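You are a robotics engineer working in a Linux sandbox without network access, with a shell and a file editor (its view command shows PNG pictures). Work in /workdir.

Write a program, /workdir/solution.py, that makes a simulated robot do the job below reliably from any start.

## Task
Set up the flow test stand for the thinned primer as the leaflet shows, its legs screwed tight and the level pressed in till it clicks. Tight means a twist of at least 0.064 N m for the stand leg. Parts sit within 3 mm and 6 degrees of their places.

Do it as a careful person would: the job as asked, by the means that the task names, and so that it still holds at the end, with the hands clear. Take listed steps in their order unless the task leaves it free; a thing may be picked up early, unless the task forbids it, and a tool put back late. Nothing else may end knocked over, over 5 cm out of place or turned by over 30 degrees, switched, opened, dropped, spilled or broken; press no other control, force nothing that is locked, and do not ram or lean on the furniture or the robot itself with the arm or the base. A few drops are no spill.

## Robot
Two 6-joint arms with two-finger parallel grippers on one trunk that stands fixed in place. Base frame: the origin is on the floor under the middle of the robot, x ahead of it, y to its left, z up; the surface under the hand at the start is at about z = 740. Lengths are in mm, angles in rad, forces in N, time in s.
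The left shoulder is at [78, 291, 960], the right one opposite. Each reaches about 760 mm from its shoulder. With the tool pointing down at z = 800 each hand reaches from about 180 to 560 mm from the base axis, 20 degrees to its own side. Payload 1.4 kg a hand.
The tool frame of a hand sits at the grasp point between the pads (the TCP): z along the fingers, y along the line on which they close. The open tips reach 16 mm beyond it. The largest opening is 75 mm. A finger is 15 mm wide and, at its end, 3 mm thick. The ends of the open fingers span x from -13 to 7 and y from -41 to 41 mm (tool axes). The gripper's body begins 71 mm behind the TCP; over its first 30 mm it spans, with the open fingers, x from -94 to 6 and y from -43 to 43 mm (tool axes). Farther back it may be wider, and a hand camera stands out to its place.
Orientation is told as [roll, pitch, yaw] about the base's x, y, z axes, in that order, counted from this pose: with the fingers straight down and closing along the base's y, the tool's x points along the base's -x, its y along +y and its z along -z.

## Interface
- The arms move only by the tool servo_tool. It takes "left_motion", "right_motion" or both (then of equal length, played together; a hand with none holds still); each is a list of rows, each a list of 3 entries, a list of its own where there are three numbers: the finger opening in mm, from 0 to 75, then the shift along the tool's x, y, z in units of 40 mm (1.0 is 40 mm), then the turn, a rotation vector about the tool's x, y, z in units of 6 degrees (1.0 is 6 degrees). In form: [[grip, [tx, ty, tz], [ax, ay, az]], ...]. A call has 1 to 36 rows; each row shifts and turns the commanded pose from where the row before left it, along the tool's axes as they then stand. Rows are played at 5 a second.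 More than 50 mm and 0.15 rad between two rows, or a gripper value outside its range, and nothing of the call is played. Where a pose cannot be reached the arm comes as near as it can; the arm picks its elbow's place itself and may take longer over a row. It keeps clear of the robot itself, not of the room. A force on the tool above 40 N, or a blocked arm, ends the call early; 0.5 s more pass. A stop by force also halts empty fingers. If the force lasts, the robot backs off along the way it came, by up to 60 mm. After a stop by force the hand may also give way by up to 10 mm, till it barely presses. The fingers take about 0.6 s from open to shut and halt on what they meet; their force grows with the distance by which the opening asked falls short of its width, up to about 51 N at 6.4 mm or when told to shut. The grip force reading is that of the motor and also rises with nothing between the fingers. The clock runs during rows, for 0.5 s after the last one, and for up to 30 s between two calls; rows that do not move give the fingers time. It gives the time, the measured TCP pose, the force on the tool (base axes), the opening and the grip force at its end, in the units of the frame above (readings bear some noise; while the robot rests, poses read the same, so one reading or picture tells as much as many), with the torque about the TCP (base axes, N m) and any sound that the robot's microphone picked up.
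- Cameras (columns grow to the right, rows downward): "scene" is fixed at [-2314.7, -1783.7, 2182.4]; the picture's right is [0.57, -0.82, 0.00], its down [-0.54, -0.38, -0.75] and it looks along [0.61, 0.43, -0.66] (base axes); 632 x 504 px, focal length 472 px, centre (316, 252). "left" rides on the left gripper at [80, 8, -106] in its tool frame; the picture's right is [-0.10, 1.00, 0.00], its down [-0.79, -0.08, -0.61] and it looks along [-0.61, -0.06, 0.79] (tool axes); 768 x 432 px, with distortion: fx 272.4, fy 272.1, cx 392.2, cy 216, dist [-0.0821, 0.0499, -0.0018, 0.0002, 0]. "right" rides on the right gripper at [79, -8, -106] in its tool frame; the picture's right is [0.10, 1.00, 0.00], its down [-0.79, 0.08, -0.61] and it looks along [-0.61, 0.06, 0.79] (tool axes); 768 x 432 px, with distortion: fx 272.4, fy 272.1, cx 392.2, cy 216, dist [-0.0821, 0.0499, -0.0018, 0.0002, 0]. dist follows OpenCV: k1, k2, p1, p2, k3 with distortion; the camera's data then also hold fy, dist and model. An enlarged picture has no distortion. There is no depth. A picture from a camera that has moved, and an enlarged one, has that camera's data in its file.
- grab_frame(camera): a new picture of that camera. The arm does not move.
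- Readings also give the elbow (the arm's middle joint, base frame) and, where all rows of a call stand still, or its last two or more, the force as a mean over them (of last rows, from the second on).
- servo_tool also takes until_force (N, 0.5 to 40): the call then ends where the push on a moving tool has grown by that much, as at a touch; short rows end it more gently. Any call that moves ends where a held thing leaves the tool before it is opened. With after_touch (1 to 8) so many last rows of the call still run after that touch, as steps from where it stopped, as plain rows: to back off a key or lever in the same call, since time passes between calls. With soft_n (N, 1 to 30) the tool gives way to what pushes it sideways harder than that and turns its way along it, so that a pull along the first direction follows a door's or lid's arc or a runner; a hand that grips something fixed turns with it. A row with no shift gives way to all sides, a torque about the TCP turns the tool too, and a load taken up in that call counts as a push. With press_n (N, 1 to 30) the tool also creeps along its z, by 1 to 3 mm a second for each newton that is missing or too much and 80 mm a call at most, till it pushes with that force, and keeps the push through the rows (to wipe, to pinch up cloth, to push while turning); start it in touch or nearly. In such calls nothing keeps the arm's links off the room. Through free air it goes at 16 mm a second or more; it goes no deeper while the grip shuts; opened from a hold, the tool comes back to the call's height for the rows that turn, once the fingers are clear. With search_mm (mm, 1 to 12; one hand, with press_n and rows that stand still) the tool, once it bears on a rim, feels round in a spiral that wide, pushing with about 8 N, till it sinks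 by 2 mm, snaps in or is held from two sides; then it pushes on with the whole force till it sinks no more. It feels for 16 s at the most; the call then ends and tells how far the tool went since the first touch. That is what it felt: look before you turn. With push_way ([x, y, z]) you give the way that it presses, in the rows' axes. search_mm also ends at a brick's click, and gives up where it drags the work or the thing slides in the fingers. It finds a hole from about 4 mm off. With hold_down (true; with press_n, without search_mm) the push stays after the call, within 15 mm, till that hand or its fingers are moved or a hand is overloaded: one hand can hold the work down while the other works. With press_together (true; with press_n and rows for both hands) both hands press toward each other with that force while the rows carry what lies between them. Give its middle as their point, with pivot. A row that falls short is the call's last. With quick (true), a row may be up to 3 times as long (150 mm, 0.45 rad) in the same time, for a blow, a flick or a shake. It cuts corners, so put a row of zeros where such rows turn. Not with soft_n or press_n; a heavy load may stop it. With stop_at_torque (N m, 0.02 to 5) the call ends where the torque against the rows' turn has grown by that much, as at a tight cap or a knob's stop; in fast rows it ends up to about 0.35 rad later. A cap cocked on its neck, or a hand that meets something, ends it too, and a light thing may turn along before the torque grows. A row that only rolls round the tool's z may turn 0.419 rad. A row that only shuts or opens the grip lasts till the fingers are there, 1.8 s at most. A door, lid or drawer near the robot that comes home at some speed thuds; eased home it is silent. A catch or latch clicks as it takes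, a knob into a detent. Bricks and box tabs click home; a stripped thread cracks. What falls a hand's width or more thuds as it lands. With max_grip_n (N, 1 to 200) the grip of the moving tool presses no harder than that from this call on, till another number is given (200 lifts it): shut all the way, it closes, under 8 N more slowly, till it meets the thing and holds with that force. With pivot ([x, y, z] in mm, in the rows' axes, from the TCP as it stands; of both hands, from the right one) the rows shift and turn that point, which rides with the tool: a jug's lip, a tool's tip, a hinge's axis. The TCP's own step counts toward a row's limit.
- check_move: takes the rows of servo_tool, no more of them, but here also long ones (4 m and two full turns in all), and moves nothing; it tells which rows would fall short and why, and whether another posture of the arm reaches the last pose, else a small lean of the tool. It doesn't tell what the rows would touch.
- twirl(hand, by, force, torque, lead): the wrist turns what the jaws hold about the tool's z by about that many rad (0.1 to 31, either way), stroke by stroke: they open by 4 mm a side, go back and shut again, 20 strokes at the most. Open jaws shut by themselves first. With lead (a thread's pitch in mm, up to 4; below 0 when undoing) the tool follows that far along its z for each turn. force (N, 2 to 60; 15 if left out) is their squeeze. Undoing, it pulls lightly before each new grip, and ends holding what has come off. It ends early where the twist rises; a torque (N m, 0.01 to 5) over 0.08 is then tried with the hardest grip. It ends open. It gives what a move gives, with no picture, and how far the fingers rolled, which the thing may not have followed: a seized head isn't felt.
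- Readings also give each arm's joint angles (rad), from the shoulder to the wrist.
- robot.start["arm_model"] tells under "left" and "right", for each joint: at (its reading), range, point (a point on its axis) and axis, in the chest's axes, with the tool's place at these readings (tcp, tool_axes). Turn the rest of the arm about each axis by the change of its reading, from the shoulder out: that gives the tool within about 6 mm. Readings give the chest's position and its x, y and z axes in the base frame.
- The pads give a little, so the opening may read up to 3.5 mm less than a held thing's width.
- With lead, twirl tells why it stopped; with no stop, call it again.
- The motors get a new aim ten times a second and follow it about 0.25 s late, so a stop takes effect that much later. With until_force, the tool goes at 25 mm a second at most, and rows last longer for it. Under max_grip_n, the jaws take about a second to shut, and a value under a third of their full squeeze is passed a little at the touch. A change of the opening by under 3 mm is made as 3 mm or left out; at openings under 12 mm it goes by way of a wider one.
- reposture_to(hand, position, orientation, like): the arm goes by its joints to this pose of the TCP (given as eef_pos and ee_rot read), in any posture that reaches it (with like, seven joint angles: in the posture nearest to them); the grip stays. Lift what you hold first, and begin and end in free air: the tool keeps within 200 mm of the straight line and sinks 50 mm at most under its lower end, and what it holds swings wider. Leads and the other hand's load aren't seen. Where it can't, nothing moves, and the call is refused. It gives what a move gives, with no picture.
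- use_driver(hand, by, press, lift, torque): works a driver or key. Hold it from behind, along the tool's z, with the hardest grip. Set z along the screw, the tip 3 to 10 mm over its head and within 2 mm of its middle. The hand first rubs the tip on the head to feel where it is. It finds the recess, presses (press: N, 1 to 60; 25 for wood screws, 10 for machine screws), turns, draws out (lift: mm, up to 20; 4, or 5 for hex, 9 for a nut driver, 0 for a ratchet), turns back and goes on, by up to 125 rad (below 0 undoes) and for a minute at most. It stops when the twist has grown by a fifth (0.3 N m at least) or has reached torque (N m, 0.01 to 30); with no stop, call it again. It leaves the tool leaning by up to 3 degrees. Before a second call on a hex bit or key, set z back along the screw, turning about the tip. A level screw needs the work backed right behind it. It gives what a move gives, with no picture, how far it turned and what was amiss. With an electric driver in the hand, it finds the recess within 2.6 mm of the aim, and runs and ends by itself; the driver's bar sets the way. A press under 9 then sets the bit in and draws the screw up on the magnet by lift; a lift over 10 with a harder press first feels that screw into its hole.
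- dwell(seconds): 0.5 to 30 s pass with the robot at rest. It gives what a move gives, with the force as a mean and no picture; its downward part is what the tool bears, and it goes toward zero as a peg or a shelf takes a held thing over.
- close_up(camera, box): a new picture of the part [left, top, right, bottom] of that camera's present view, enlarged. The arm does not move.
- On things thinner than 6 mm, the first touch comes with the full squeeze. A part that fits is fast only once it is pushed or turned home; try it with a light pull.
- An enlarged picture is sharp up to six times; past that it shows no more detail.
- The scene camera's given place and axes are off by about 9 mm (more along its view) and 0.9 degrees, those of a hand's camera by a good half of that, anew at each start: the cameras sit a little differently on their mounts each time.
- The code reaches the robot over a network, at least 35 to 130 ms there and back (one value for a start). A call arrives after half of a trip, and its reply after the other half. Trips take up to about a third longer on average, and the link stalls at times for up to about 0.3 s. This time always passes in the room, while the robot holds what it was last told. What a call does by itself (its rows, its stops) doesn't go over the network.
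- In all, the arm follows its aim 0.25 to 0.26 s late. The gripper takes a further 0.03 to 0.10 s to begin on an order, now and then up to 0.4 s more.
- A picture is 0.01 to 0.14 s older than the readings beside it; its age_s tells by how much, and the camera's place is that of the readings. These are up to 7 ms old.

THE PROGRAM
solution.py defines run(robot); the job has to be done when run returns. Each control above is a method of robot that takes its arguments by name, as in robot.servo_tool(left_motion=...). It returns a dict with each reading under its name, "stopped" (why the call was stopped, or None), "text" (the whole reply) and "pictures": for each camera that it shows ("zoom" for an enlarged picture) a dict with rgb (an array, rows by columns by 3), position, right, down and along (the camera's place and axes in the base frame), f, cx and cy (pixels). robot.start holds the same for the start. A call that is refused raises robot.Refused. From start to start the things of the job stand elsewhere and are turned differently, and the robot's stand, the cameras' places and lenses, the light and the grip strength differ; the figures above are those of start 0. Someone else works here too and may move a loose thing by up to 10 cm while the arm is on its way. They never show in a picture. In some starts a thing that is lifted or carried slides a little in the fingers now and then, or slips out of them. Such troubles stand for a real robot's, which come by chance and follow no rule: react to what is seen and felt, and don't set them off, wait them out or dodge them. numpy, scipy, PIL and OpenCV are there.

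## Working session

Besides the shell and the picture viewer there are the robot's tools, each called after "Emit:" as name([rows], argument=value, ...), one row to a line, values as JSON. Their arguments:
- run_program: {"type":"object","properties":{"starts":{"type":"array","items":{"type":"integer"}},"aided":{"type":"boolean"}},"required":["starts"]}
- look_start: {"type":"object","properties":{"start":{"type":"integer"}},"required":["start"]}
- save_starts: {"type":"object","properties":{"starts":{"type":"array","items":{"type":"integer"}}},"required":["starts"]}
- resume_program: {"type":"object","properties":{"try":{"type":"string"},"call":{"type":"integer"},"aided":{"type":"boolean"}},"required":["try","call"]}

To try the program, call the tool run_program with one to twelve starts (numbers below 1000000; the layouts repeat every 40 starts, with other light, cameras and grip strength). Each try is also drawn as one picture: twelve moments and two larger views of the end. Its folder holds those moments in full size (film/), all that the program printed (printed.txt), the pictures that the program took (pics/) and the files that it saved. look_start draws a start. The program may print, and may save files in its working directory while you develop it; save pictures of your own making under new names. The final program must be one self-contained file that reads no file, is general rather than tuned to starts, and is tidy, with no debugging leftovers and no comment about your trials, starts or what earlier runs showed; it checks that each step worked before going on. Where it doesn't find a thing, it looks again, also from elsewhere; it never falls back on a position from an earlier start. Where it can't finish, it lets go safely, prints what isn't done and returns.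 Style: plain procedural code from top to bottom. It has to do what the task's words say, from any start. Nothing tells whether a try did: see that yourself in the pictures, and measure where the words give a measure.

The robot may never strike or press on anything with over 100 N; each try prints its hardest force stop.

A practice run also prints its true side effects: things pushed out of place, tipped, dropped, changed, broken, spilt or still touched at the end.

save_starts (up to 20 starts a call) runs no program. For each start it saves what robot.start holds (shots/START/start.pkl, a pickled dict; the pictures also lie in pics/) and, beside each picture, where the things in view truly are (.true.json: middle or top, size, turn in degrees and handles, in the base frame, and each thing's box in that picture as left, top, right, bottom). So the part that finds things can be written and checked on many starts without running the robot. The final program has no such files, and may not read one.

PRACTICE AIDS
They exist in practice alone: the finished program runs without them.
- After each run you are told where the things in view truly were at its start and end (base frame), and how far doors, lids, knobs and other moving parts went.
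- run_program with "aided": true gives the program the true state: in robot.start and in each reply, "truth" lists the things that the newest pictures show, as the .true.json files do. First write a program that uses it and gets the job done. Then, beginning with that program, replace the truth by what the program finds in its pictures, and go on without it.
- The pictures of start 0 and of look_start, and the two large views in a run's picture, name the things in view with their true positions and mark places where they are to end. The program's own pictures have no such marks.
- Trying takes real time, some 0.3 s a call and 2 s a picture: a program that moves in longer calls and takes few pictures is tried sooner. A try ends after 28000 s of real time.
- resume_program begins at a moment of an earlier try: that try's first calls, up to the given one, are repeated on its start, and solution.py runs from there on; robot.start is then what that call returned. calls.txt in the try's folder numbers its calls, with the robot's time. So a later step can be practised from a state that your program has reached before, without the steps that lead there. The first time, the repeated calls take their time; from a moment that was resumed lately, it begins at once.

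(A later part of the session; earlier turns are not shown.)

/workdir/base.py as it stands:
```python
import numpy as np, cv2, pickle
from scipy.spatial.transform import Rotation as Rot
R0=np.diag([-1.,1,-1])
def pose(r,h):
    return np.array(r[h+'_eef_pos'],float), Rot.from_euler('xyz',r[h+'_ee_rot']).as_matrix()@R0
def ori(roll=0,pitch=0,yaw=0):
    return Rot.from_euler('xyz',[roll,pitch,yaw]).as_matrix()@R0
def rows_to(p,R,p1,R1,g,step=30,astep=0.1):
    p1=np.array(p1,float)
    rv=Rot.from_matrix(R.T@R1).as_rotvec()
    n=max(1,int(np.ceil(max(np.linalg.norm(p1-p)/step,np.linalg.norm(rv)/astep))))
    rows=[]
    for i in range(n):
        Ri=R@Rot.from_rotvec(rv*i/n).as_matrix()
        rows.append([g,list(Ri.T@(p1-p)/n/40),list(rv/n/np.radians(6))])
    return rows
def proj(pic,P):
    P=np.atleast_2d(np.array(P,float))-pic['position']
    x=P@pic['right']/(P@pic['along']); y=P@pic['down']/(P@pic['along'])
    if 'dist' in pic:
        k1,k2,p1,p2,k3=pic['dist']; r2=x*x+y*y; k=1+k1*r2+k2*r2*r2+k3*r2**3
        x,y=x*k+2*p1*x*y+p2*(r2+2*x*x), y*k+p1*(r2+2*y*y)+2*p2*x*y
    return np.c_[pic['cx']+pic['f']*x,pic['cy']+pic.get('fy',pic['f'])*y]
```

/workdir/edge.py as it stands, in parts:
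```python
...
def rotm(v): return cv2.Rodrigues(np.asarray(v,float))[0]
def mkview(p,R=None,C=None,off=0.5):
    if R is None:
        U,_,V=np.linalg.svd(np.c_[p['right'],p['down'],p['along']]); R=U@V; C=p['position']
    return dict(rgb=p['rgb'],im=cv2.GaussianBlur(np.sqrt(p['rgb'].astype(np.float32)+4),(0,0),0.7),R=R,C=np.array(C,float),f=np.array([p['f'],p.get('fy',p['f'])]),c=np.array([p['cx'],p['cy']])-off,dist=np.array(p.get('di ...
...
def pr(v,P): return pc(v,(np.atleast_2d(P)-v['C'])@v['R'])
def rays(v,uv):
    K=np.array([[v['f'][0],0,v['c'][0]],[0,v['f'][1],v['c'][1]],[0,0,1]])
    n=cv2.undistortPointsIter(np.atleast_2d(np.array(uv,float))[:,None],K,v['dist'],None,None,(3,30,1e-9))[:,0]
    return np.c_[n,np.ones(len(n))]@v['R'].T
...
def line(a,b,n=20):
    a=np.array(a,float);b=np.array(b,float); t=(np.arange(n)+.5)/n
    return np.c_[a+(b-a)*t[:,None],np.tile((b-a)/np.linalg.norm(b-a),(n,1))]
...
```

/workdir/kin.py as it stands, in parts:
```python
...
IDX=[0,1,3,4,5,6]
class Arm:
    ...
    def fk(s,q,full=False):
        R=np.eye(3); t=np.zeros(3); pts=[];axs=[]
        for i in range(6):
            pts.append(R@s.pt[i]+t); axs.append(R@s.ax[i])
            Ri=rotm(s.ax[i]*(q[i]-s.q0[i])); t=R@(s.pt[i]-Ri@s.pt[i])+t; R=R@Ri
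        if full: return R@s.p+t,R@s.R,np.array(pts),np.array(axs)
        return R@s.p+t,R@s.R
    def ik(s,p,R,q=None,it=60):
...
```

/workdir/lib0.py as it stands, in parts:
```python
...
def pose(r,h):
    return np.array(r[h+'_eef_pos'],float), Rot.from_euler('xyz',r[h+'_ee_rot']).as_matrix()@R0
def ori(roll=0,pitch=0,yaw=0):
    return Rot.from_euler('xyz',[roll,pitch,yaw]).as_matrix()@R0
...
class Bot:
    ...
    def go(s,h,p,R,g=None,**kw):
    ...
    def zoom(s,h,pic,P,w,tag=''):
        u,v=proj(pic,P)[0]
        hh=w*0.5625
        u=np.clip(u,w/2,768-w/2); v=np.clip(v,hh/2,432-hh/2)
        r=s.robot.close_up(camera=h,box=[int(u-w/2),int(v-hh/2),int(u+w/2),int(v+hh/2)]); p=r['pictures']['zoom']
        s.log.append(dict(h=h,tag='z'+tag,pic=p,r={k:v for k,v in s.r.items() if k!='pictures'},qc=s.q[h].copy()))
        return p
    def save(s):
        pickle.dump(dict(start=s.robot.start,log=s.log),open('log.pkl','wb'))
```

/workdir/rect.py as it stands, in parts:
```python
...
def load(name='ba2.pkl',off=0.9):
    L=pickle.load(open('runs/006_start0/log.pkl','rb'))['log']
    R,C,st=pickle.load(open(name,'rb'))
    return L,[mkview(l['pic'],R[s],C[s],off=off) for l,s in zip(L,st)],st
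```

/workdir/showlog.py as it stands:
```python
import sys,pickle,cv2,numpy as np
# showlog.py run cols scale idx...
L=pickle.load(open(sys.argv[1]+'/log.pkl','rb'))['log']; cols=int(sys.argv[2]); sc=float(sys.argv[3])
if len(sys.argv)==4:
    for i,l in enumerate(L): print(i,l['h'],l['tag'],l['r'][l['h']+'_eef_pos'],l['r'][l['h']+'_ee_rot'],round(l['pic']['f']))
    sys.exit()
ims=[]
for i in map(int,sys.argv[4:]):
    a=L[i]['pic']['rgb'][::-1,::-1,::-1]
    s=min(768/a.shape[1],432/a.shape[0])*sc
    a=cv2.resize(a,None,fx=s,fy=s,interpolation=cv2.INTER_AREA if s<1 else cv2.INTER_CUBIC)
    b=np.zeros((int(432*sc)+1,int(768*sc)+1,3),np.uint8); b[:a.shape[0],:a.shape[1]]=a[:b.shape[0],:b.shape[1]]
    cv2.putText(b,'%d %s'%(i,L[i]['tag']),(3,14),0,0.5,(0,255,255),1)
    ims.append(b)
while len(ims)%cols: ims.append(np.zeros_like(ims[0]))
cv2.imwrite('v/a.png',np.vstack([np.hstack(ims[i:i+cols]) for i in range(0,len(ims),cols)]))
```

View /workdir/v/a.png

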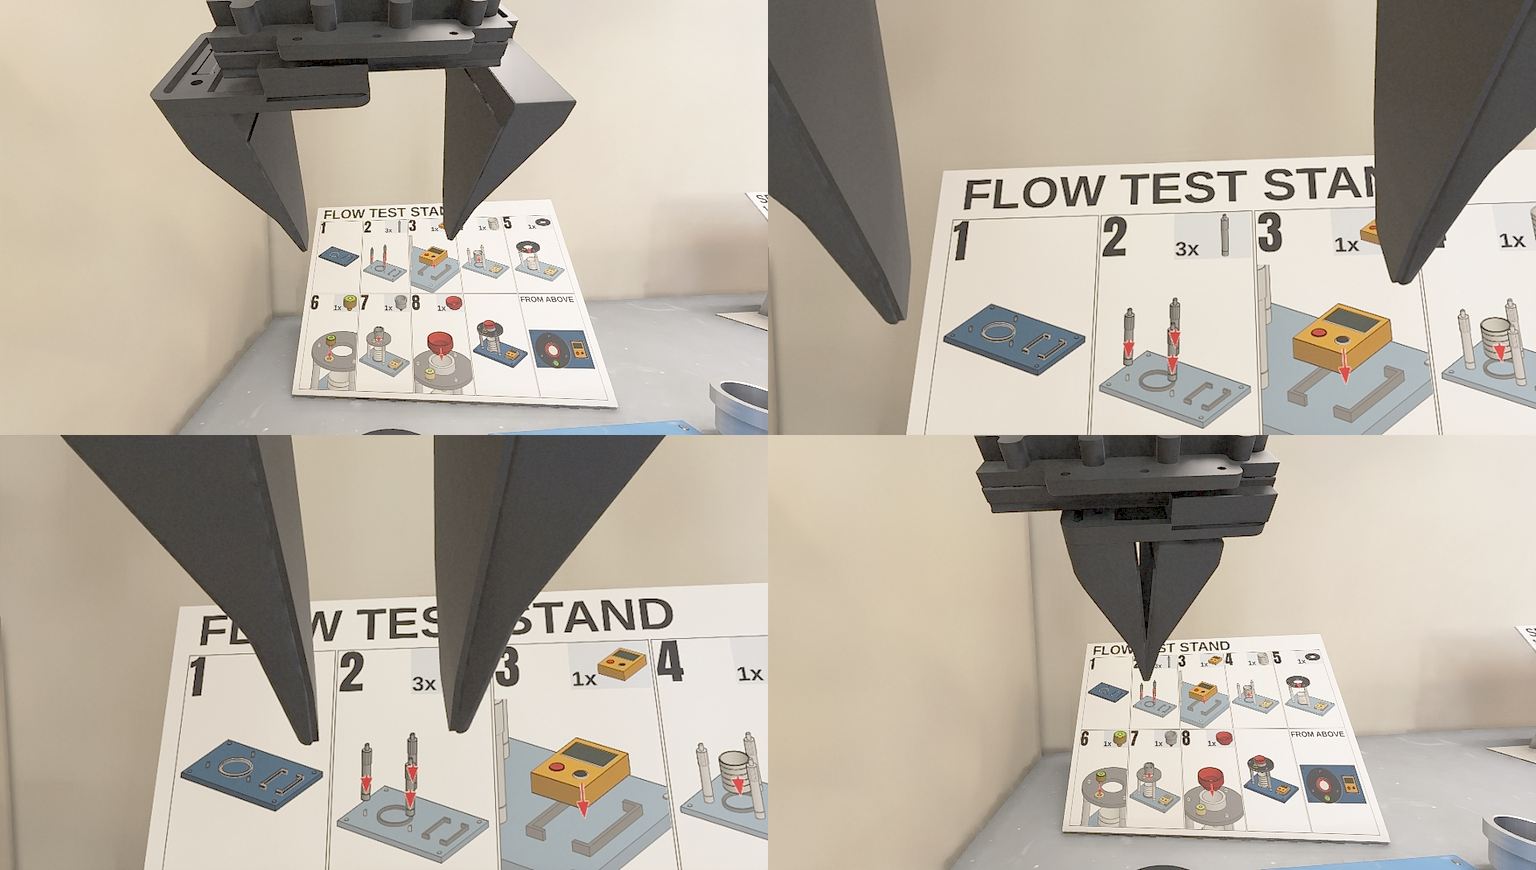

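View /workdir/v/b.png

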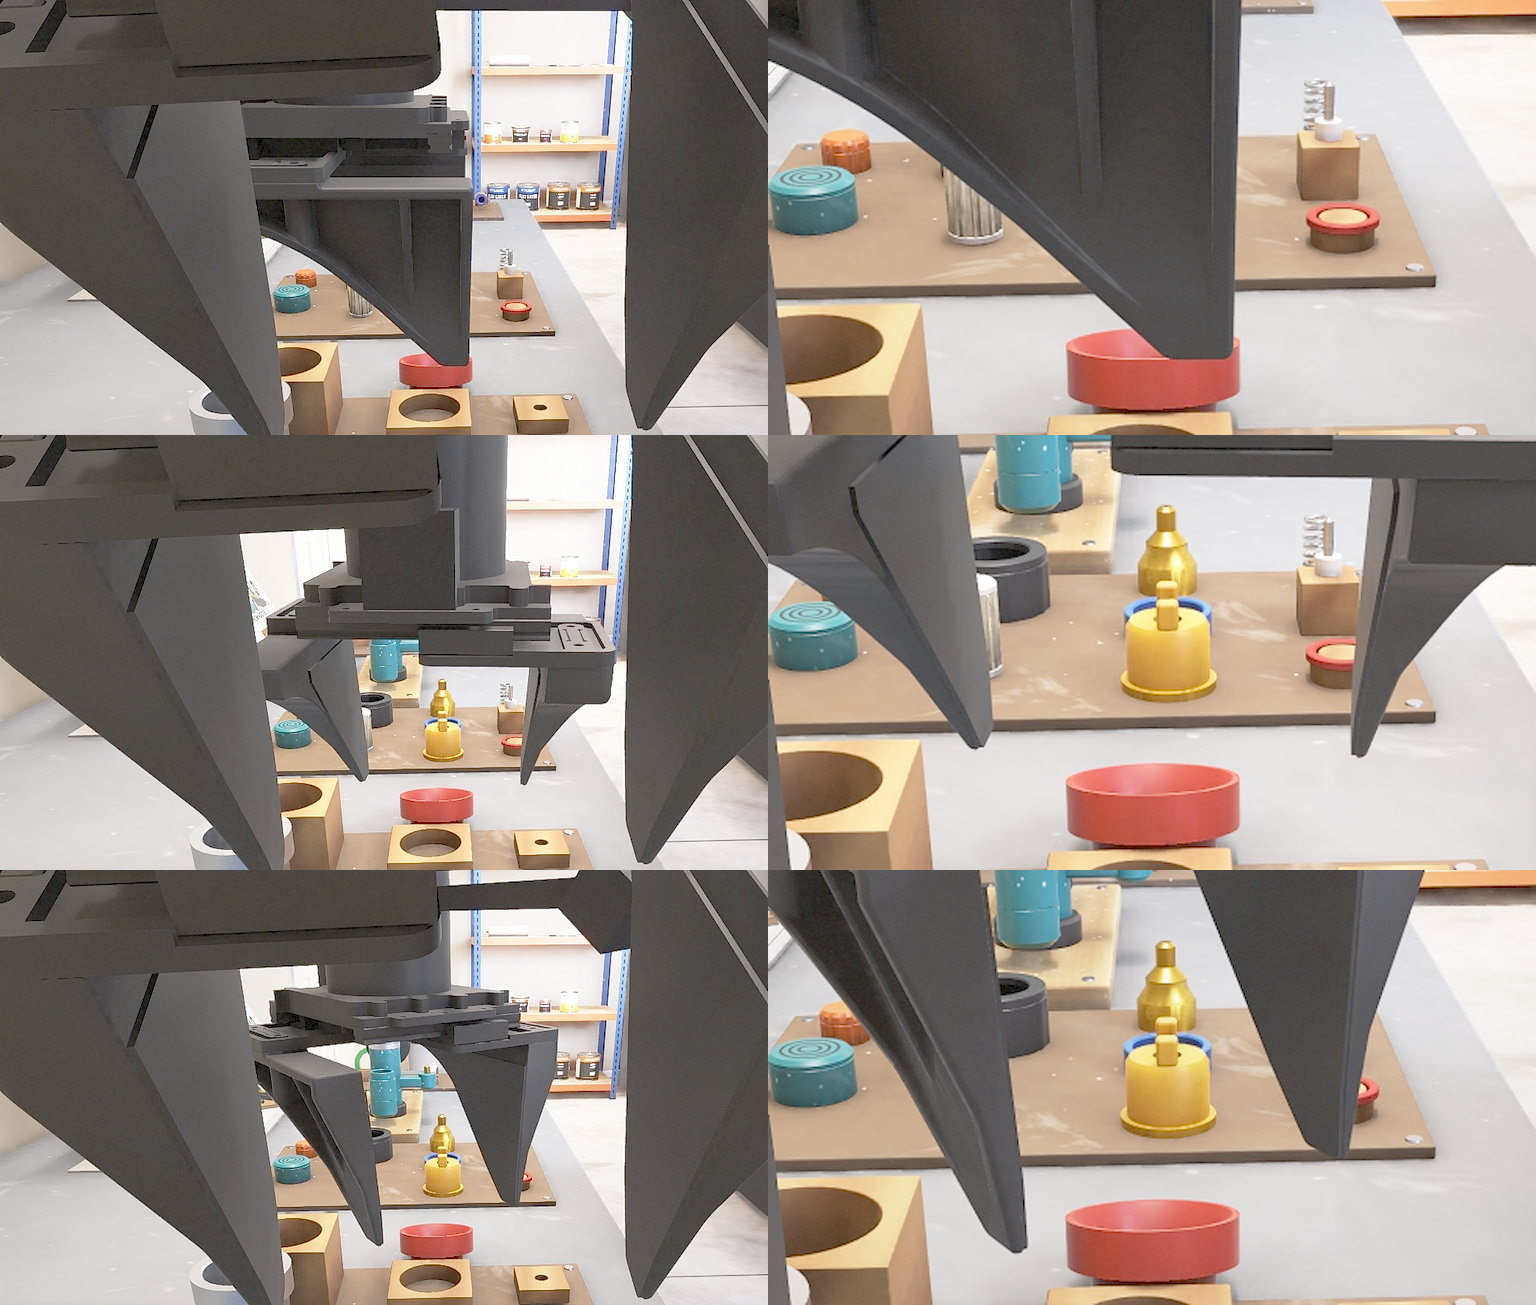

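```bash
cd /workdir; cat lib0.py > solution.py; cat >> solution.py <<'E'
CAM={'left':np.array([80,8,-106.]),'right':np.array([79,-8,-106.])}
def campose(h,c,pitch,yaw):
    R=ori(0,pitch,yaw); return np.array(c)-R@CAM[h],R
def run(robot):
    b=Bot(robot)
    def full(h,tag=''):
        r=robot.close_up(camera=h,box=[0,0,768,432]); p=r['pictures']['zoom']
        b.log.append(dict(h=h,tag=tag,pic=p,r={k:v for k,v in b.r.items() if k!='pictures'},qc=b.q[h].copy(),qall={k:v.copy() for k,v in b.q.items()})); return p
    def goq(h,q,g=None):
        if g is not None: b.g[h]=g
        rows=b.rows(h,[q],b.g[h])+[[b.g[h],[0,0,0],[0,0,0]]]*2
        for i in range(0,len(rows),36): b.r=robot.servo_tool(**{h+'_motion':rows[i:i+36]})
    b.go('right',[370,-150,900],ori(0,0,0.45))
    b.go('left',*campose('left',[230,260,1000],-1.15,-1.15))
    q0=b.q['right'].copy()
    for roll in (-2.0,-1.57,-1.1,-0.6,0,0.6,1.1,1.57,2.0):
        q=q0.copy(); q[5]=roll; goq('right',q); p=full('left'); b.zoom('left',p,[410,-130,1000],384)
    b.go('left',*campose('left',[230,260,1000],-1.5,-1.15)); goq('right',q0); full('left')
    b.go('left',[290,200,1020],ori(0,0,0))
    b.go('right',[300,-150,960],ori(0,0,0))
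    for c,pitch,yaw,P,w in (([330,-150,820],-0.75,-0.1,[520,-171,773],128),([300,-100,840],-0.7,-0.3,[520,-171,773],128),([250,-330,830],-0.75,0.25,[406,-295,758],128),([230,-380,815],-0.8,0.45,[406,-295,758],128),([200,-250,830],-0.6,1.1,[270,-86,750],128),([200,-290,810],-0.8,1.15,[270,-86,750],128),([230,-200,820],-0.7,0.8,[369,-47,749],150)):
        b.go('right',[300,-200,960],ori(0,-0.5,0))
        pp,R=campose('right',c,pitch,yaw); pp[2]=max(pp[2],835)
        if b.go('right',pp,R):
            p=full('right'); b.zoom('right',p,P,w*1.3)
    b.save()
E
```

```text
(no output)
```

Emit:
run_program(starts=[0])

```text
start 0: the program ran to its end; ended at 71 s after 62 calls; force stops 0; side effects: none; picture: runs/009_start0/film.png
truly, at the start (base frame, mm): catch beaker middle [367.0, 371.0, 770.0], turned -125.0 degrees; cup ring middle [490.0, 190.0, 763.0], turned -90.0 degrees; flow cup middle [520.0, -171.0, 773.0], turned 72.0 degrees; paint sieve middle [406.0, -295.0, 758.0], turned 61.0 degrees; stopwatch middle [369.0, -47.0, 749.0], turned 68.0 degrees; stand leg middle [330.0, 240.0, 808.0], turned -90.0 degrees; stand leg middle [330.0, 190.0, 808.0], turned -90.0 degrees; stand leg middle [330.0, 140.0, 808.0], turned -90.0 degrees; bubble level middle [270.0, -86.0, 750.0], turned 101.0 degrees; air cap middle [400.0, -455.0, 767.0], turned -90.0 degrees; nozzle seal middle [325.0, -460.0, 757.0], turned -90.0 degrees
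truly, at the end (base frame, mm): catch beaker middle [367.0, 371.0, 770.0], turned -125.0 degrees; cup ring middle [490.0, 190.0, 763.0], turned -90.0 degrees; flow cup middle [520.0, -171.0, 773.0], turned 72.0 degrees; paint sieve middle [406.0, -295.0, 758.0], turned 61.0 degrees; stopwatch middle [369.0, -47.0, 749.0], turned 68.0 degrees; stand leg middle [330.0, 240.0, 808.0], turned -90.0 degrees; stand leg middle [330.0, 190.0, 808.0], turned -90.0 degrees; stand leg middle [330.0, 140.0, 808.0], turned -90.0 degrees; bubble level middle [270.0, -86.0, 750.0], turned 101.0 degrees; nozzle seal middle [325.0, -460.0, 757.0], turned -90.0 degrees; air cap middle [400.0, -455.0, 767.0], turned -90.0 degrees; air filter middle [485.0, -475.0, 767.0], turned -90.0 degrees; valve stem middle [325.0, -530.0, 773.0], turned -90.0 degrees; air baffle middle [400.0, -525.0, 752.0], turned -90.0 degrees; leaflet middle [715.0, 95.0, 873.0], turned -98.0 degrees
```

```bash
cd /workdir; cat runs/009_start0/printed.txt; python3 showlog.py runs/009_start0 3 0.65 0 1 3 5 9 13 15 17 18 20 22 24 26 28 30
```

```text
(no output)
```

View /workdir/v/a.png

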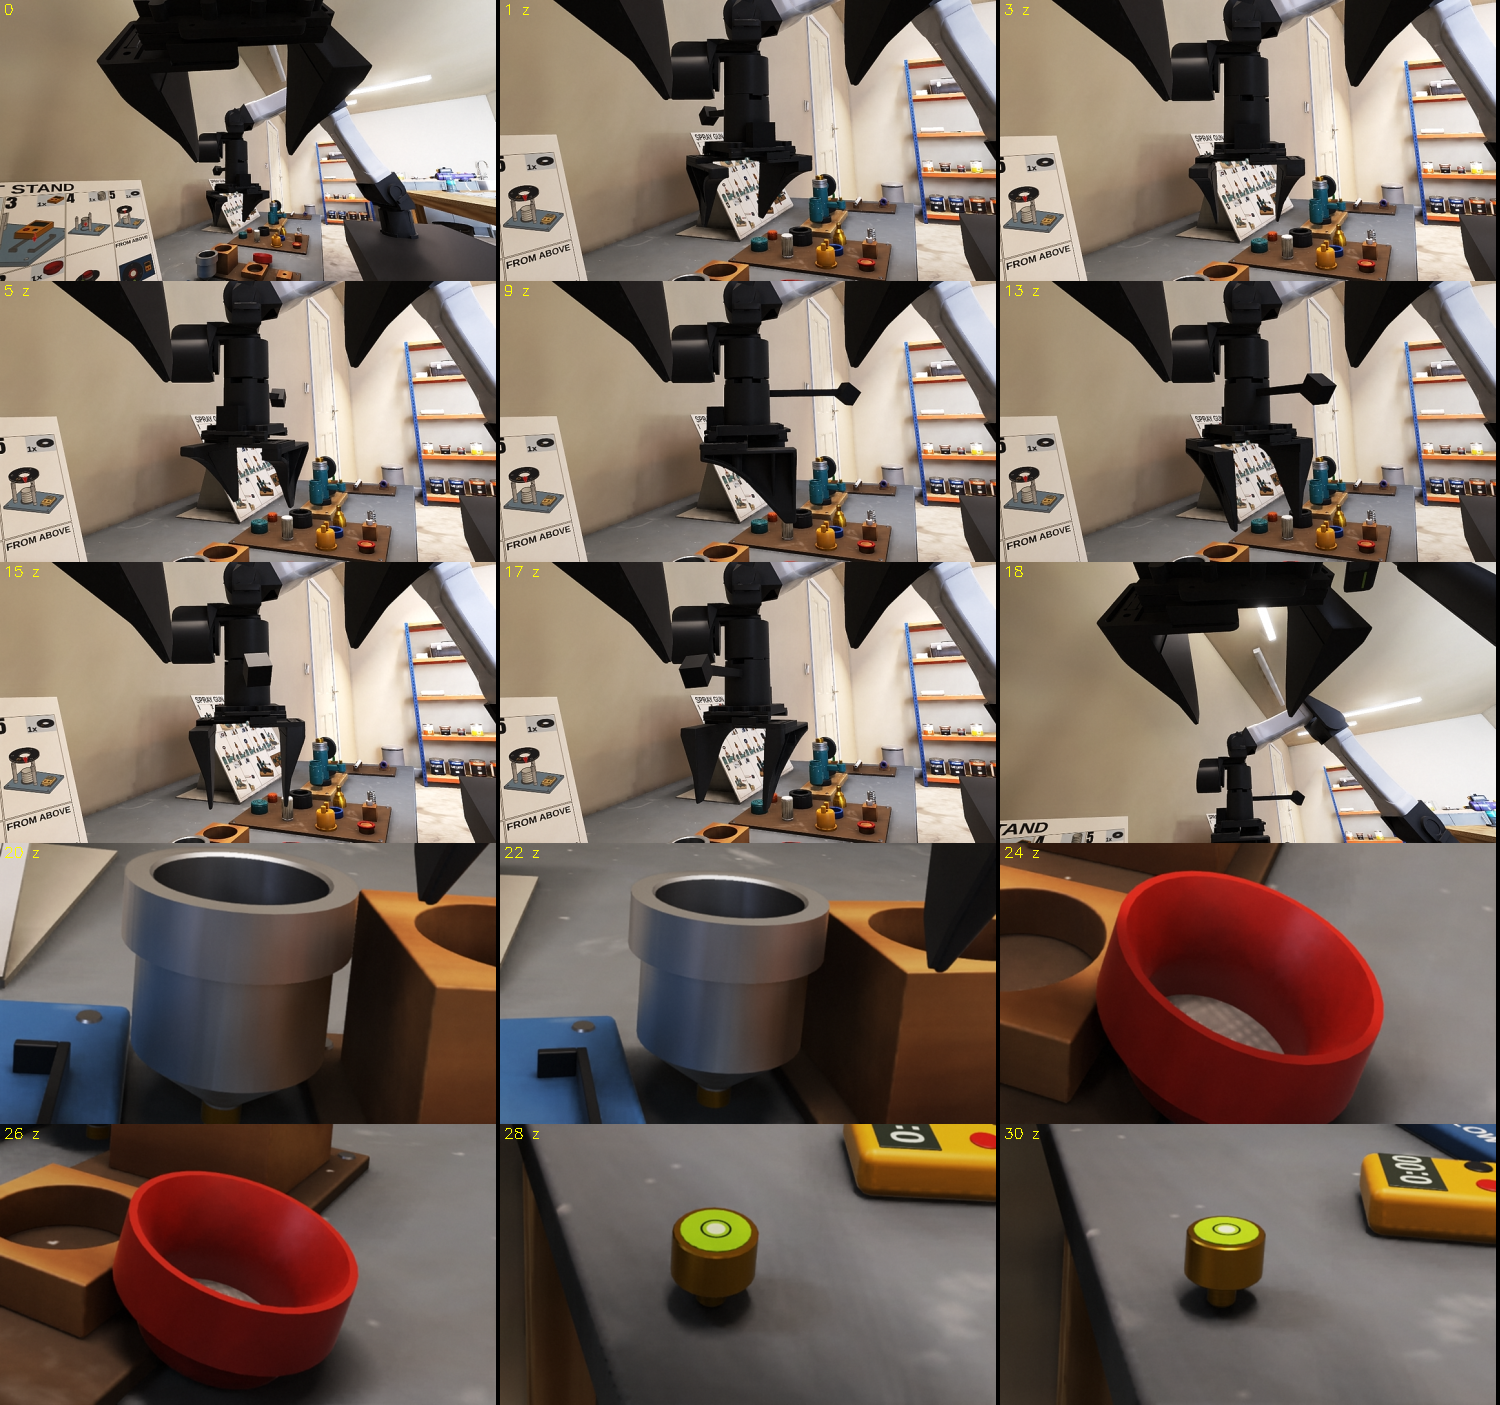

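```bash
cd /workdir; cat > cal0.py <<'E'
from edge import *
from kin import Arm,IDX,pose
arm0=pickle.load(open('arm0.pkl','rb')); arm1=pickle.load(open('arm1.pkl','rb'))
S0=pickle.load(open('shots/0/start.pkl','rb')); AA={h:Arm(S0,h) for h in ('left','right')}
def grav(A,q):
    p,R,pts,axs=A.fk(q,True); com=[(pts[1]+pts[2])/2,(pts[2]+pts[3])/2,pts[4],p+R@[-43,0,-110]]; m=[1.4,1.0,.8,.8]; first=[1,2,3,5]
    return np.array([sum(np.cross(cc-pts[j],[0,0,-9.81e-3*mm])@axs[j] for cc,mm,f in zip(com,m,first) if j<=f) for j in range(6)])
def toolpose(r,h):
    A=AA[h]; x=arm1[h]; q,_=A.ik(*pose(r,h),np.array(r[h+'_joint angles'])[IDX]); p,R=A.fk(q+x[:6]+x[15:21]*grav(A,q)); return p+x[12:15],R
def view(l):
    h=l['h']; p,R=toolpose(l['r'],h); _,c,cR=arm0[h]; x=arm1[h]
    v=mkview(l['pic'],R@rotm(x[9:12])@cR,p+R@(c+x[6:9])); v['h']=h; return v
E
cat > hull.py <<'E'
from cal0 import *
L=pickle.load(open('runs/009_start0/log.pkl','rb'))['log']
xs,ys,zs=np.arange(-130,130,1.5),np.arange(-90,90,1.5),np.arange(-240,30,1.5)
P=np.stack(np.meshgrid(xs,ys,zs,indexing='ij'),-1).reshape(-1,3).astype(np.float32); out=np.zeros(len(P))
for i in range(1,18,2):
    v=view(L[i]); p,R=toolpose(L[i]['r'],'right'); idx=np.flatnonzero(out<1); uv=np.round(pr(v,P[idx]@R.T+p)).astype(int)
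    m=cv2.erode((v['rgb'].max(2)>62).astype(np.uint8),np.ones((2,2)))
    ok=(uv>=0).all(1)&(uv<[768,435]).all(1); out[idx[ok]]+=m[uv[ok,1],uv[ok,0]]
O=(out<1).reshape(len(xs),len(ys),len(zs))
def img(a,u,w,lab):
    im=cv2.resize((255-np.clip(a.T*4+60*(a.T>0),0,255)).astype(np.uint8),None,fx=4,fy=4,interpolation=0); im=cv2.cvtColor(im,cv2.COLOR_GRAY2RGB)
    for t in range(-240,140,20):
        x=int((t-u[0])/1.5*4+2); y=int((t-w[0])/1.5*4+2); cv2.line(im,(x,0),(x,2000),(255,150,150),1); cv2.line(im,(0,y),(2000,y),(255,150,150),1)
        cv2.putText(im,str(t),(x,10),0,.4,(0,0,255)); cv2.putText(im,str(t),(0,y),0,.4,(0,0,255))
    return im
save([img(O.sum(1),xs,zs,''),img(O.sum(0),ys,zs,'')],2,flip=False)
print(arm1['right'][6:9],arm1['left'][6:9])
E
python3 hull.py
```

```text
[-5.72 -0.81  6.42] [ 1.48 -0.14  1.76]
```

View /workdir/v/a.png

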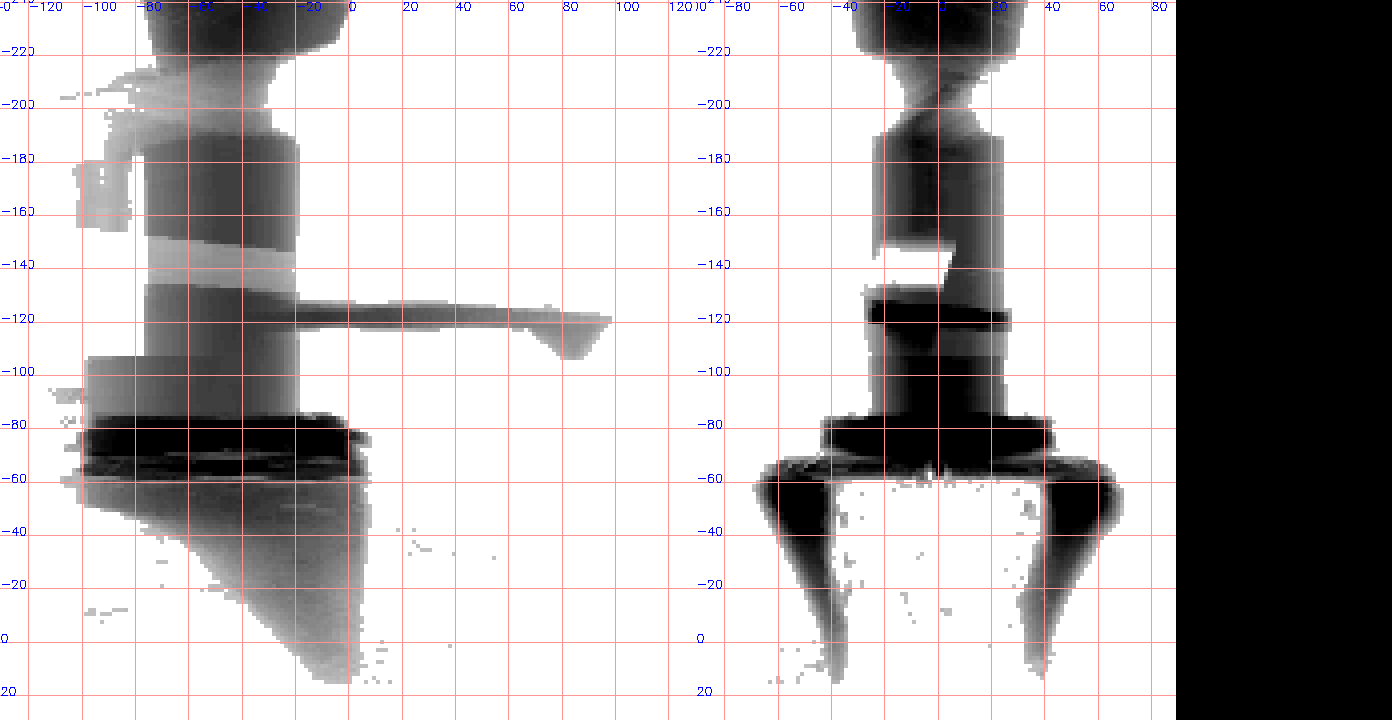

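```bash
cd /workdir; cat > fing.py <<'E'
from cal0 import *
from scipy.optimize import least_squares
from scipy.spatial import cKDTree
L=pickle.load(open('runs/007_start0/log.pkl','rb'))['log']
V=[]
for i in (1,2,3,4,5,6,7,8,13,14,15,16,17,18,19,20):
    l=L[i]; h=l['h']; p,R=pose(l['r'],h); v=mkview(l['pic']); v['R']=R.T@v['R']; v['C']=R.T@(v['C']-p); v['h']=h; v['gap']=l['r'][h+'_finger_gap']; V.append(v)
print(V[0]['C'],V[-1]['C'],V[0]['R'],V[-1]['R'])
from skimage import measure
E
python3 -c "import skimage" ; cat > fing.py <<'E'
from cal0 import *
from scipy.optimize import least_squares
L=pickle.load(open('runs/007_start0/log.pkl','rb'))['log']
V=[]
for i in (1,2,3,4,5,6,7,8,13,14,15,16,17,18,19,20):
    l=L[i]; h=l['h']; p,R=pose(l['r'],h); v=mkview(l['pic']); v['R']=R.T@v['R']; v['C']=R.T@(v['C']-p); v['h']=h; v['gap']=l['r'][h+'_finger_gap']; V.append(v)
np.set_printoptions(precision=4)
print(V[0]['C'],V[-1]['C'],V[0]['R'],V[-1]['R'])
# stereo of silhouettes across gaps, per epipolar plane
def sil(v):
    g=v['rgb'].astype(np.float32).max(2); m=(g<75).astype(np.uint8); m=cv2.morphologyEx(m,cv2.MORPH_OPEN,np.ones((3,3))); n,lab=cv2.connectedComponents(m)
    keep=[k for k in np.unique(lab[-1]) if k]; m=np.isin(lab,keep).astype(np.uint8)
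    cs=cv2.findContours(m,cv2.RETR_LIST,cv2.CHAIN_APPROX_NONE)[0]; c=np.vstack([a[:,0] for a in cs if len(a)>60]); c=c[(c[:,1]<430)&(c[:,1]>1)&(c[:,0]>1)&(c[:,0]<766)]
    d=rays(v,c); return np.degrees(np.arctan2(-d[:,0],d[:,2])),d[:,1]/np.hypot(d[:,0],d[:,2])
for h,VV in (('left',V[:8]),('right',V[8:])):
    S=[sil(v) for v in VV]; print(h)
    for a in np.r_[np.arange(29,40,1.),np.arange(40,62,2.)]:
        obs=[]
        for v,(an,s) in zip(VV,S):
            if v['f'][0]<300 and a<52: continue
            t=np.sort(s[np.abs(an-a)<.1])
            if len(t)<4: continue
            gs=[g.mean() for g in np.split(t,np.flatnonzero(np.diff(t)>.004)+1)]
            if len(gs)==4: obs.append([v['gap']/2]+gs)
        if len(obs)<3: continue
        o=np.array(obs); out=[]
        for k,sg in ((1,-1),(2,-1),(3,1),(4,1)):
            b,c=np.polyfit(sg*o[:,0],o[:,k],1); D=1/b; C=VV[0]['C']; out.append((C[0]-D*np.sin(np.radians(a)),sg*(c*D+C[1]),C[2]+D*np.cos(np.radians(a))))
        print(a,len(o),' | '.join('%6.1f %5.1f %6.1f'%x for x in out))
E
python3 fing.py
```

```text
[  79.7       7.3421 -106.253 ] [  79.8398   -7.3858 -107.1128] [[-0.0979 -0.7874 -0.6086]
 [ 0.9952 -0.0781 -0.0589]
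 [-0.0012 -0.6115  0.7912]] [[ 0.0969 -0.7875 -0.6087]
 [ 0.9953  0.0763  0.0597]
 [-0.0006 -0.6116  0.7912]]
left
32.0 7    5.6   3.3   12.3 |    3.4   0.7   15.8 |    5.2  -0.2   13.0 |    5.0   3.0   13.2
33.0 7    5.6   4.1    7.8 |    0.7   0.7   15.5 |    1.9  -0.2   13.6 |    5.4   3.5    8.1
34.0 7    7.1   4.4    1.3 |   -2.6   0.8   15.8 |   -1.5   0.0   14.1 |    5.4   4.3    3.9
35.0 5    6.0   5.3   -1.0 |   -4.3   0.1   13.7 |   -2.2  -0.8   10.7 |    5.3   5.1   -0.0
36.0 5    5.3   6.5   -3.8 |   -7.5   0.8   13.8 |   -4.1  -1.0    9.1 |    5.0   5.9   -3.4
37.0 7    5.5   7.0   -7.8 |   -9.0   0.7   11.4 |   -7.0  -0.7    8.8 |    5.3   6.4   -7.5
39.0 4    6.5   8.2  -15.9 |  -14.6   1.0   10.2 |  -11.7  -0.3    6.6 |    4.7   8.4  -13.6
40.0 7    6.3   9.8  -18.8 |  -14.9   1.0    6.4 |  -13.3  -0.3    4.5 |    4.3   9.9  -16.3
42.0 6    6.2  12.3  -24.6 |  -17.7   0.8    1.9 |  -16.7  -0.3    0.8 |    5.1  12.0  -23.4
44.0 6    6.5  14.5  -30.5 |  -21.2   1.0   -1.8 |  -20.8  -0.1   -2.2 |    4.9  14.5  -28.8
46.0 6    6.4  16.7  -35.5 |  -24.4   1.3   -5.8 |  -23.9  -0.0   -6.2 |    4.8  16.7  -34.0
48.0 6    6.4  18.7  -40.3 |  -28.4   1.7   -8.9 |  -27.1   0.2  -10.1 |    4.9  18.7  -38.9
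50.0 5    6.9  20.4  -45.1 |  -30.4   1.5  -13.9 |  -30.7   0.5  -13.6 |    5.0  20.6  -43.6
52.0 6    6.4  22.4  -49.0 |  -34.1   1.9  -17.3 |  -33.4   0.6  -17.9 |    4.6  22.5  -47.6
54.0 5    6.5  24.0  -53.1 |  -37.8   2.2  -20.9 |  -36.0   0.7  -22.2 |    4.2  23.9  -51.4
56.0 5    5.8  25.4  -56.4 |  -41.6   2.6  -24.5 |  -40.4   1.1  -25.2 |    3.3  24.7  -54.7
58.0 5    6.3  25.1  -60.4 |  -43.6   2.5  -29.2 |  -43.0   1.2  -29.6 |    3.0  24.9  -58.3
60.0 4 -107.7  77.9    2.0 |  -47.6   2.9  -32.8 |  -46.4   1.5  -33.4 |    3.1  24.9  -62.0
right
31.0 5   12.1   2.1    6.6 |   10.6  -0.4    9.1 |   11.1   1.3    8.2 |   11.6   3.6    7.4
32.0 7   11.6   2.9    3.0 |    8.5  -0.6    8.0 |    8.1   1.2    8.6 |   11.3   4.5    3.4
33.0 6   11.7   3.7   -1.3 |    5.6  -0.7    8.1 |    4.5   1.2    9.8 |   13.4   4.5   -4.0
34.0 7   11.6   4.4   -5.1 |    2.9  -0.7    7.9 |    0.2   1.5   11.8 |   11.1   6.4   -4.4
35.0 7   11.5   5.2   -8.8 |    0.3  -0.7    7.2 |    0.2   1.1    7.4 |   11.4   6.4   -8.6
36.0 7   11.7   5.8  -12.5 |   -1.6  -0.6    5.8 |   -1.8   1.2    6.0 |   11.3   7.1  -11.9
37.0 7   11.6   6.5  -15.8 |   -3.5  -0.5    4.2 |   -3.2   1.1    3.8 |   11.3   7.6  -15.4
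38.0 7   11.6   7.3  -19.1 |   -4.7  -0.6    1.8 |   -5.0   1.1    2.2 |   11.3   8.3  -18.7
39.0 6   11.7   8.5  -22.2 |   -6.2  -0.5   -0.2 |   -6.8   1.1    0.6 |   11.0   9.7  -21.4
40.0 6   11.5   9.8  -25.0 |   -7.6  -0.5   -2.2 |   -8.5   1.1   -1.2 |   11.6  10.7  -25.1
42.0 6   11.5  12.2  -30.6 |  -11.2  -0.5   -5.3 |  -11.4   1.0   -5.1 |   11.4  13.1  -30.4
44.0 6   11.6  14.4  -35.8 |  -14.6  -0.3   -8.7 |  -14.5   1.1   -8.8 |   11.8  15.0  -36.0
46.0 6   11.5  16.6  -40.5 |  -17.9   0.0  -12.1 |  -17.8   1.3  -12.2 |   11.5  17.1  -40.5
48.0 6   11.3  18.6  -44.9 |  -21.1   0.2  -15.6 |  -21.3   1.6  -15.4 |   11.6  18.8  -45.1
50.0 5   11.7  20.2  -49.4 |  -24.0   0.5  -19.4 |  -24.5   1.7  -19.1 |   11.9  20.4  -49.6
52.0 6   11.2  22.1  -53.0 |  -26.6   0.7  -23.4 |  -27.2   1.9  -23.0 |   11.6  22.2  -53.3
54.0 5   10.4  23.5  -56.2 |  -30.2   1.0  -26.7 |  -30.4   2.1  -26.5 |   12.2  23.3  -57.5
56.0 5    9.4  24.7  -59.1 |  -32.6   1.1  -30.8 |  -33.1   2.2  -30.5 |   11.7  25.1  -60.7
58.0 4    9.3  24.8  -62.6 |  -35.7   1.4  -34.5 |  -35.7   2.2  -34.5 |   11.3  25.5  -63.9
60.0 4    9.1  25.0  -65.9 |  -38.2   1.6  -38.6 |  -39.7   2.6  -37.7 |   12.0  25.0  -67.5Traceback (most recent call last):
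  File "<string>", line 1, in <module>
    import skimage
ModuleNotFoundError: No module named 'skimage'
```

```bash
cd /workdir; python3 -c "
import pickle,numpy as np
np.set_printoptions(precision=4,suppress=True,linewidth=200)
from kin import *
for s in (0,1,7):
    d=pickle.load(open('shots/%d/start.pkl'%s,'rb'))
    if s==0: print([k for k in d]); print(d['arm_model']['left']); print(d['text'][:600])
    print(d['chest position'],d['chest axes'])
    for h in ('left','right'):
        A=Arm(d,h); p,R,pts,axs=A.fk(np.array([0,np.pi/2,0,0,np.pi/2,0]),True)
        print(h,np.c_[pts,axs],p,R.ravel())
        if s: break
for s in range(20):
    d=pickle.load(open('shots/%d/start.pkl'%s,'rb')); print(s,d['chest position'],np.ravel(d['chest axes']),d['left_eef_pos'],d['right_eef_pos'])
"
```

```text
['stopped', 'text', 'time', 'left_eef_pos', 'left_ee_rot', 'left_contact_force', 'left_moment', 'left_finger_gap', 'left_grip_force', 'left_joint angles', 'left_elbow', 'right_eef_pos', 'right_ee_rot', 'right_contact_force', 'right_moment', 'right_finger_gap', 'right_grip_force', 'right_joint angles', 'right_elbow', 'chest position', 'chest axes', 'pictures', 'arm_model']
{'at': [0.45797, 0.12846, 0.0, 1.58424, 1.42576, 1.57725, 0.45501], 'range': [[-2.58309, 3.01942], [-1.53589, 2.05949], [0.0, 0.0], [0.03491, 3.05433], [-1.53589, 1.53589], [0.03491, 3.10669], [-2.05949, 2.05949]], 'point': [[60.0, 300.0, -40.9], [77.9, 291.1, 0.0], [77.9, 291.1, 0.0], [108.3, 276.2, 261.8], [333.4, 165.2, 286.6], [369.1, 147.7, 212.7], [333.8, 165.3, 177.3]], 'axis': [[0.0, 0.0, -1.0], [0.4421, 0.897, 0.0], [0.0, 0.0, 0.0], [0.4421, 0.897, 0.0], [0.4421, 0.897, 0.0], [0.897, -0.4421, 0.0031], [-0.0056, -0.0044, 1.0]], 'slides': [False, False, False, False, False, False, False], 'tcp': [290.6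, 166.0, 46.0], 'tool_axes': [[-1.0, 0.003, -0.0056], [0.0029, 1.0, 0.0044], [0.0056, 0.0044, -1.0]]}
time: 0.0
left_eef_pos: [290.6, 166.0, 1006.1]
left_ee_rot: [0.005, -0.005, -0.003]
left_contact_force: [-0.5, 0.1, 0.3]
left_moment: [-0.04, 0.0, 0.01]
left_finger_gap: 75.0
left_grip_force: 0.1
left_joint angles: [0.457, 0.129, 0.0, 1.585, 1.426, 1.578, 0.456]
left_elbow: [108.2, 275.9, 1221.9]
right_eef_pos: [318.0, -98.2, 962.7]
right_ee_rot: [0.011, -0.002, 0.005]
right_contact_force: [-0.9, -0.3, -0.4]
right_moment: [-0.02, 0.02, -0.01]
right_finger_gap: 75.0
right_grip_force: 0.1
right_joint angles: [0.586, 0.346, 0.0, 1.485, 1.304, 1.564, 0.581]
right_elbow: [151.0, -238.9, 1208.2]
che
[-0.0, 0.0, 960.0] [[1.0, 0.0, 0.0], [0.0, 1.0, 0.0], [0.0, 0.0, 1.0]]
left [[  60.      300.      919.1       0.        0.       -1.    ]
 [  79.9904  299.9312  960.       -0.        1.        0.    ]
 [ 343.9703  300.0181  959.9623   -0.        1.        0.    ]
 [ 588.9203  299.9792 1020.0086   -0.        1.       -0.    ]
 [ 662.9445  300.0681 1059.5354    0.        0.        1.    ]
 [ 698.2212  300.0231 1019.9808   -1.       -0.        0.0001]] [829.2766 300.0204 976.0389] [-0. -0.  1.  0.  1.  0. -1.  0. -0.]
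right [[  60.     -300.      919.1       0.        0.        1.    ]
 [  79.9691 -299.9305  960.       -0.        1.        0.    ]
 [ 343.9449 -299.9856  959.9328   -0.        1.        0.    ]
 [ 588.945  -299.9296 1019.9683   -0.        1.        0.    ]
 [ 662.9017 -299.9278 1059.4574    0.        0.       -1.    ]
 [ 698.2482 -299.9607 1020.0103    1.        0.0002    0.    ]] [ 829.1963 -299.9895  975.9444] [ 0.0001 -0.0002  1.     -0.0001  1.      0.0002 -1.     -0.0001  0.0001]
[-0.1, 0.1, 960.1] [[1.0, 0.0004, 0.0], [-0.0004, 1.0, 0.0], [0.0, 0.0, 1.0]]
left [[  59.78    300.124   919.2       0.        0.       -1.    ]
 [  79.814   300.1023  960.1      -0.0004    1.        0.    ]
 [ 343.787   300.2485  960.1263   -0.0004    1.       -0.    ]
 [ 588.8195  300.3105 1020.1734   -0.0004    1.       -0.    ]
 [ 662.8812  300.325  1059.6276   -0.       -0.        1.    ]
 [ 698.1197  300.4259 1020.1082   -1.       -0.0004    0.    ]] [829.1222 300.4434 976.1051] [-0.     -0.0004  1.     -0.      1.      0.0004 -1.     -0.     -0.    ]
[-0.1, -0.1, 960.1] [[1.0, 0.0, 0.0], [0.0, 1.0, 0.0], [0.0, 0.0, 1.0]]
left [[  59.9     299.9     919.2       0.        0.       -1.    ]
 [  79.9524  299.8613  960.1      -0.        1.        0.    ]
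 [ 343.938   299.9038  960.171    -0.        1.       -0.    ]
 [ 588.935   299.9001 1020.1977   -0.        1.       -0.    ]
 [ 662.9779  299.8524 1059.712     0.        0.        1.    ]
 [ 698.2381  299.9582 1020.2237   -1.        0.       -0.    ]] [829.3046 299.9406 976.2173] [ 0.      0.      1.      0.0001  1.     -0.     -1.      0.0001  0.    ]
0 [-0.0, 0.0, 960.0] [1. 0. 0. 0. 1. 0. 0. 0. 1.] [290.6, 166.0, 1006.1] [318.0, -98.2, 962.7]
1 [-0.1, 0.1, 960.1] [ 1.      0.0004  0.     -0.0004  1.      0.      0.      0.      1.    ] [312.1, 115.0, 962.6] [250.1, -106.3, 1017.9]
2 [0.1, 0.0, 960.0] [1. 0. 0. 0. 1. 0. 0. 0. 1.] [314.2, 100.7, 962.7] [364.2, -258.4, 962.4]
3 [-0.1, -0.1, 960.0] [ 1.      0.0004  0.     -0.0004  1.      0.      0.      0.      1.    ] [333.8, 261.0, 962.3] [271.1, -20.8, 989.8]
4 [-0.0, 0.0, 960.1] [1. 0. 0. 0. 1. 0. 0. 0. 1.] [264.9, 62.9, 999.0] [323.2, -223.4, 962.3]
5 [0.1, -0.0, 960.1] [1. 0. 0. 0. 1. 0. 0. 0. 1.] [336.7, 208.8, 962.3] [305.5, -131.7, 985.2]
6 [0.1, -0.1, 960.1] [1. 0. 0. 0. 1. 0. 0. 0. 1.] [320.1, 235.1, 1006.2] [268.9, -50.6, 962.2]
7 [-0.1, -0.1, 960.1] [1. 0. 0. 0. 1. 0. 0. 0. 1.] [319.8, 100.2, 962.6] [332.2, -213.5, 962.3]
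8 [-0.1, -0.0, 959.9] [1. 0. 0. 0. 1. 0. 0. 0. 1.] [338.6, 206.3, 962.3] [314.9, -113.9, 995.9]
9 [0.1, -0.0, 960.0] [ 1.      0.0004  0.     -0.0004  1.      0.      0.      0.      1.    ] [321.1, 230.6, 962.1] [280.8, -435.9, 995.3]
10 [-0.1, 0.0, 960.0] [ 1.      0.0004  0.     -0.0004  1.      0.      0.      0.      1.    ] [356.8, 235.2, 983.6] [262.9, -71.8, 1009.1]
11 [-0.1, -0.0, 960.1] [1. 0. 0. 0. 1. 0. 0. 0. 1.] [283.1, 176.4, 995.6] [305.1, -297.8, 993.7]
12 [0.0, 0.1, 960.0] [1. 0. 0. 0. 1. 0. 0. 0. 1.] [317.3, 104.9, 962.3] [320.6, -227.7, 998.3]
13 [-0.0, 0.0, 960.0] [1. 0. 0. 0. 1. 0. 0. 0. 1.] [312.7, 113.1, 962.8] [267.3, -457.0, 959.3]
14 [0.0, -0.1, 960.0] [1. 0. 0. 0. 1. 0. 0. 0. 1.] [302.0, 139.9, 992.2] [262.6, -78.9, 999.3]
15 [-0.1, 0.1, 960.0] [1. 0. 0. 0. 1. 0. 0. 0. 1.] [312.3, 114.5, 962.5] [317.9, -233.6, 962.3]
16 [0.1, 0.1, 960.0] [1. 0. 0. 0. 1. 0. 0. 0. 1.] [294.1, 157.6, 1025.1] [318.4, -95.0, 962.6]
17 [-0.0, 0.1, 960.0] [ 1.      0.0004  0.     -0.0004  1.      0.      0.      0.      1.    ] [304.3, 134.0, 962.4] [293.4, -158.2, 1021.1]
18 [0.1, 0.0, 960.0] [1. 0. 0. 0. 1. 0. 0. 0. 1.] [330.1, 327.7, 962.2] [273.0, -1.9, 963.2]
19 [0.0, 0.0, 959.9] [1. 0. 0. 0. 1. 0. 0. 0. 1.] [316.3, 104.2, 963.1] [312.5, -115.4, 962.6]
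```

```bash
cd /workdir; cat > stiff.py <<'E'
from cal0 import *
D=pickle.load(open('runs/008_start0/log.pkl','rb'))['log']+pickle.load(open('runs/006_start0/log.pkl','rb'))['log']
for h in ('left','right'):
    A=AA[h]; X=[];T=[];G=[]
    for l in D:
        if l['h']!=h or l['tag']=='z': continue
        q,_=A.ik(*pose(l['r'],h),l['qc']); p,R,pts,axs=A.fk(q,True); J=np.r_[np.cross(axs,p-pts).T/1000,axs.T]
        T.append(J.T@np.r_[l['r'][h+'_contact_force'],l['r'][h+'_moment']]); X.append(l['qc']-q); G.append(grav(A,q))
    X=np.array(X);T=np.array(T);G=np.array(G)
    for j in range(6):
        M=np.c_[X[:,j],np.ones(len(X)),G[:,j]]; c=np.linalg.lstsq(M,T[:,j],rcond=None)[0]
        print(h,j,c,'res',(M@c-T[:,j]).std().round(3),'|',np.round(1000*np.sort(X[:,j])[::3]).astype(int))
E
python3 stiff.py
```

```text
left 0 [-49.1   0.    0. ] res 0.31 | [-22  -5  -4  -3  -2   0   0   1   2   3   4   8]
left 1 [ 2.5  -0.59  0.06] res 0.421 | [-19 -16 -12 -10  -7   0   5   9  12  13  22  36]
left 2 [-16.11   0.41  -0.07] res 0.44 | [-59 -19 -13  -9  -7  -2   1   4   6   7  16  21]
left 3 [-6.59  0.28 -0.39] res 0.396 | [-114  -15  -11   -7   -5   -2    0    1    3    5   10   37]
left 4 [-4.57 -0.01 -0.43] res 0.088 | [-13  -8  -8  -7  -5  -4  -2   4   6   7  10  22]
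left 5 [ -8.39   0.01 -34.24] res 0.063 | [-167   -8   -6   -5   -4   -3   -1    0    5    5    9   11]
right 0 [-9.7   0.02  0.  ] res 0.18 | [-9 -5 -4 -2 -1  0  0  3  4  5  8]
right 1 [ 6.63  0.3  -0.03] res 0.219 | [-19 -16 -13 -12  -8   0   4   8  11  13  18]
right 2 [-9.84  0.66 -0.12] res 0.39 | [-28 -14  -9  -6  -3   2   3   6   7  11  18]
right 3 [ 6.2   0.19 -0.36] res 0.302 | [-14 -11  -9  -5  -4  -1   0   2   5   6  11]
right 4 [ 2.55 -0.01 -1.23] res 0.061 | [-10  -7  -6  -5   0   1   2   3   4   6   8]
right 5 [-3.14 -0.   68.41] res 0.03 | [-11  -9  -7  -5  -4  -3   3   4   9   9  11]
```

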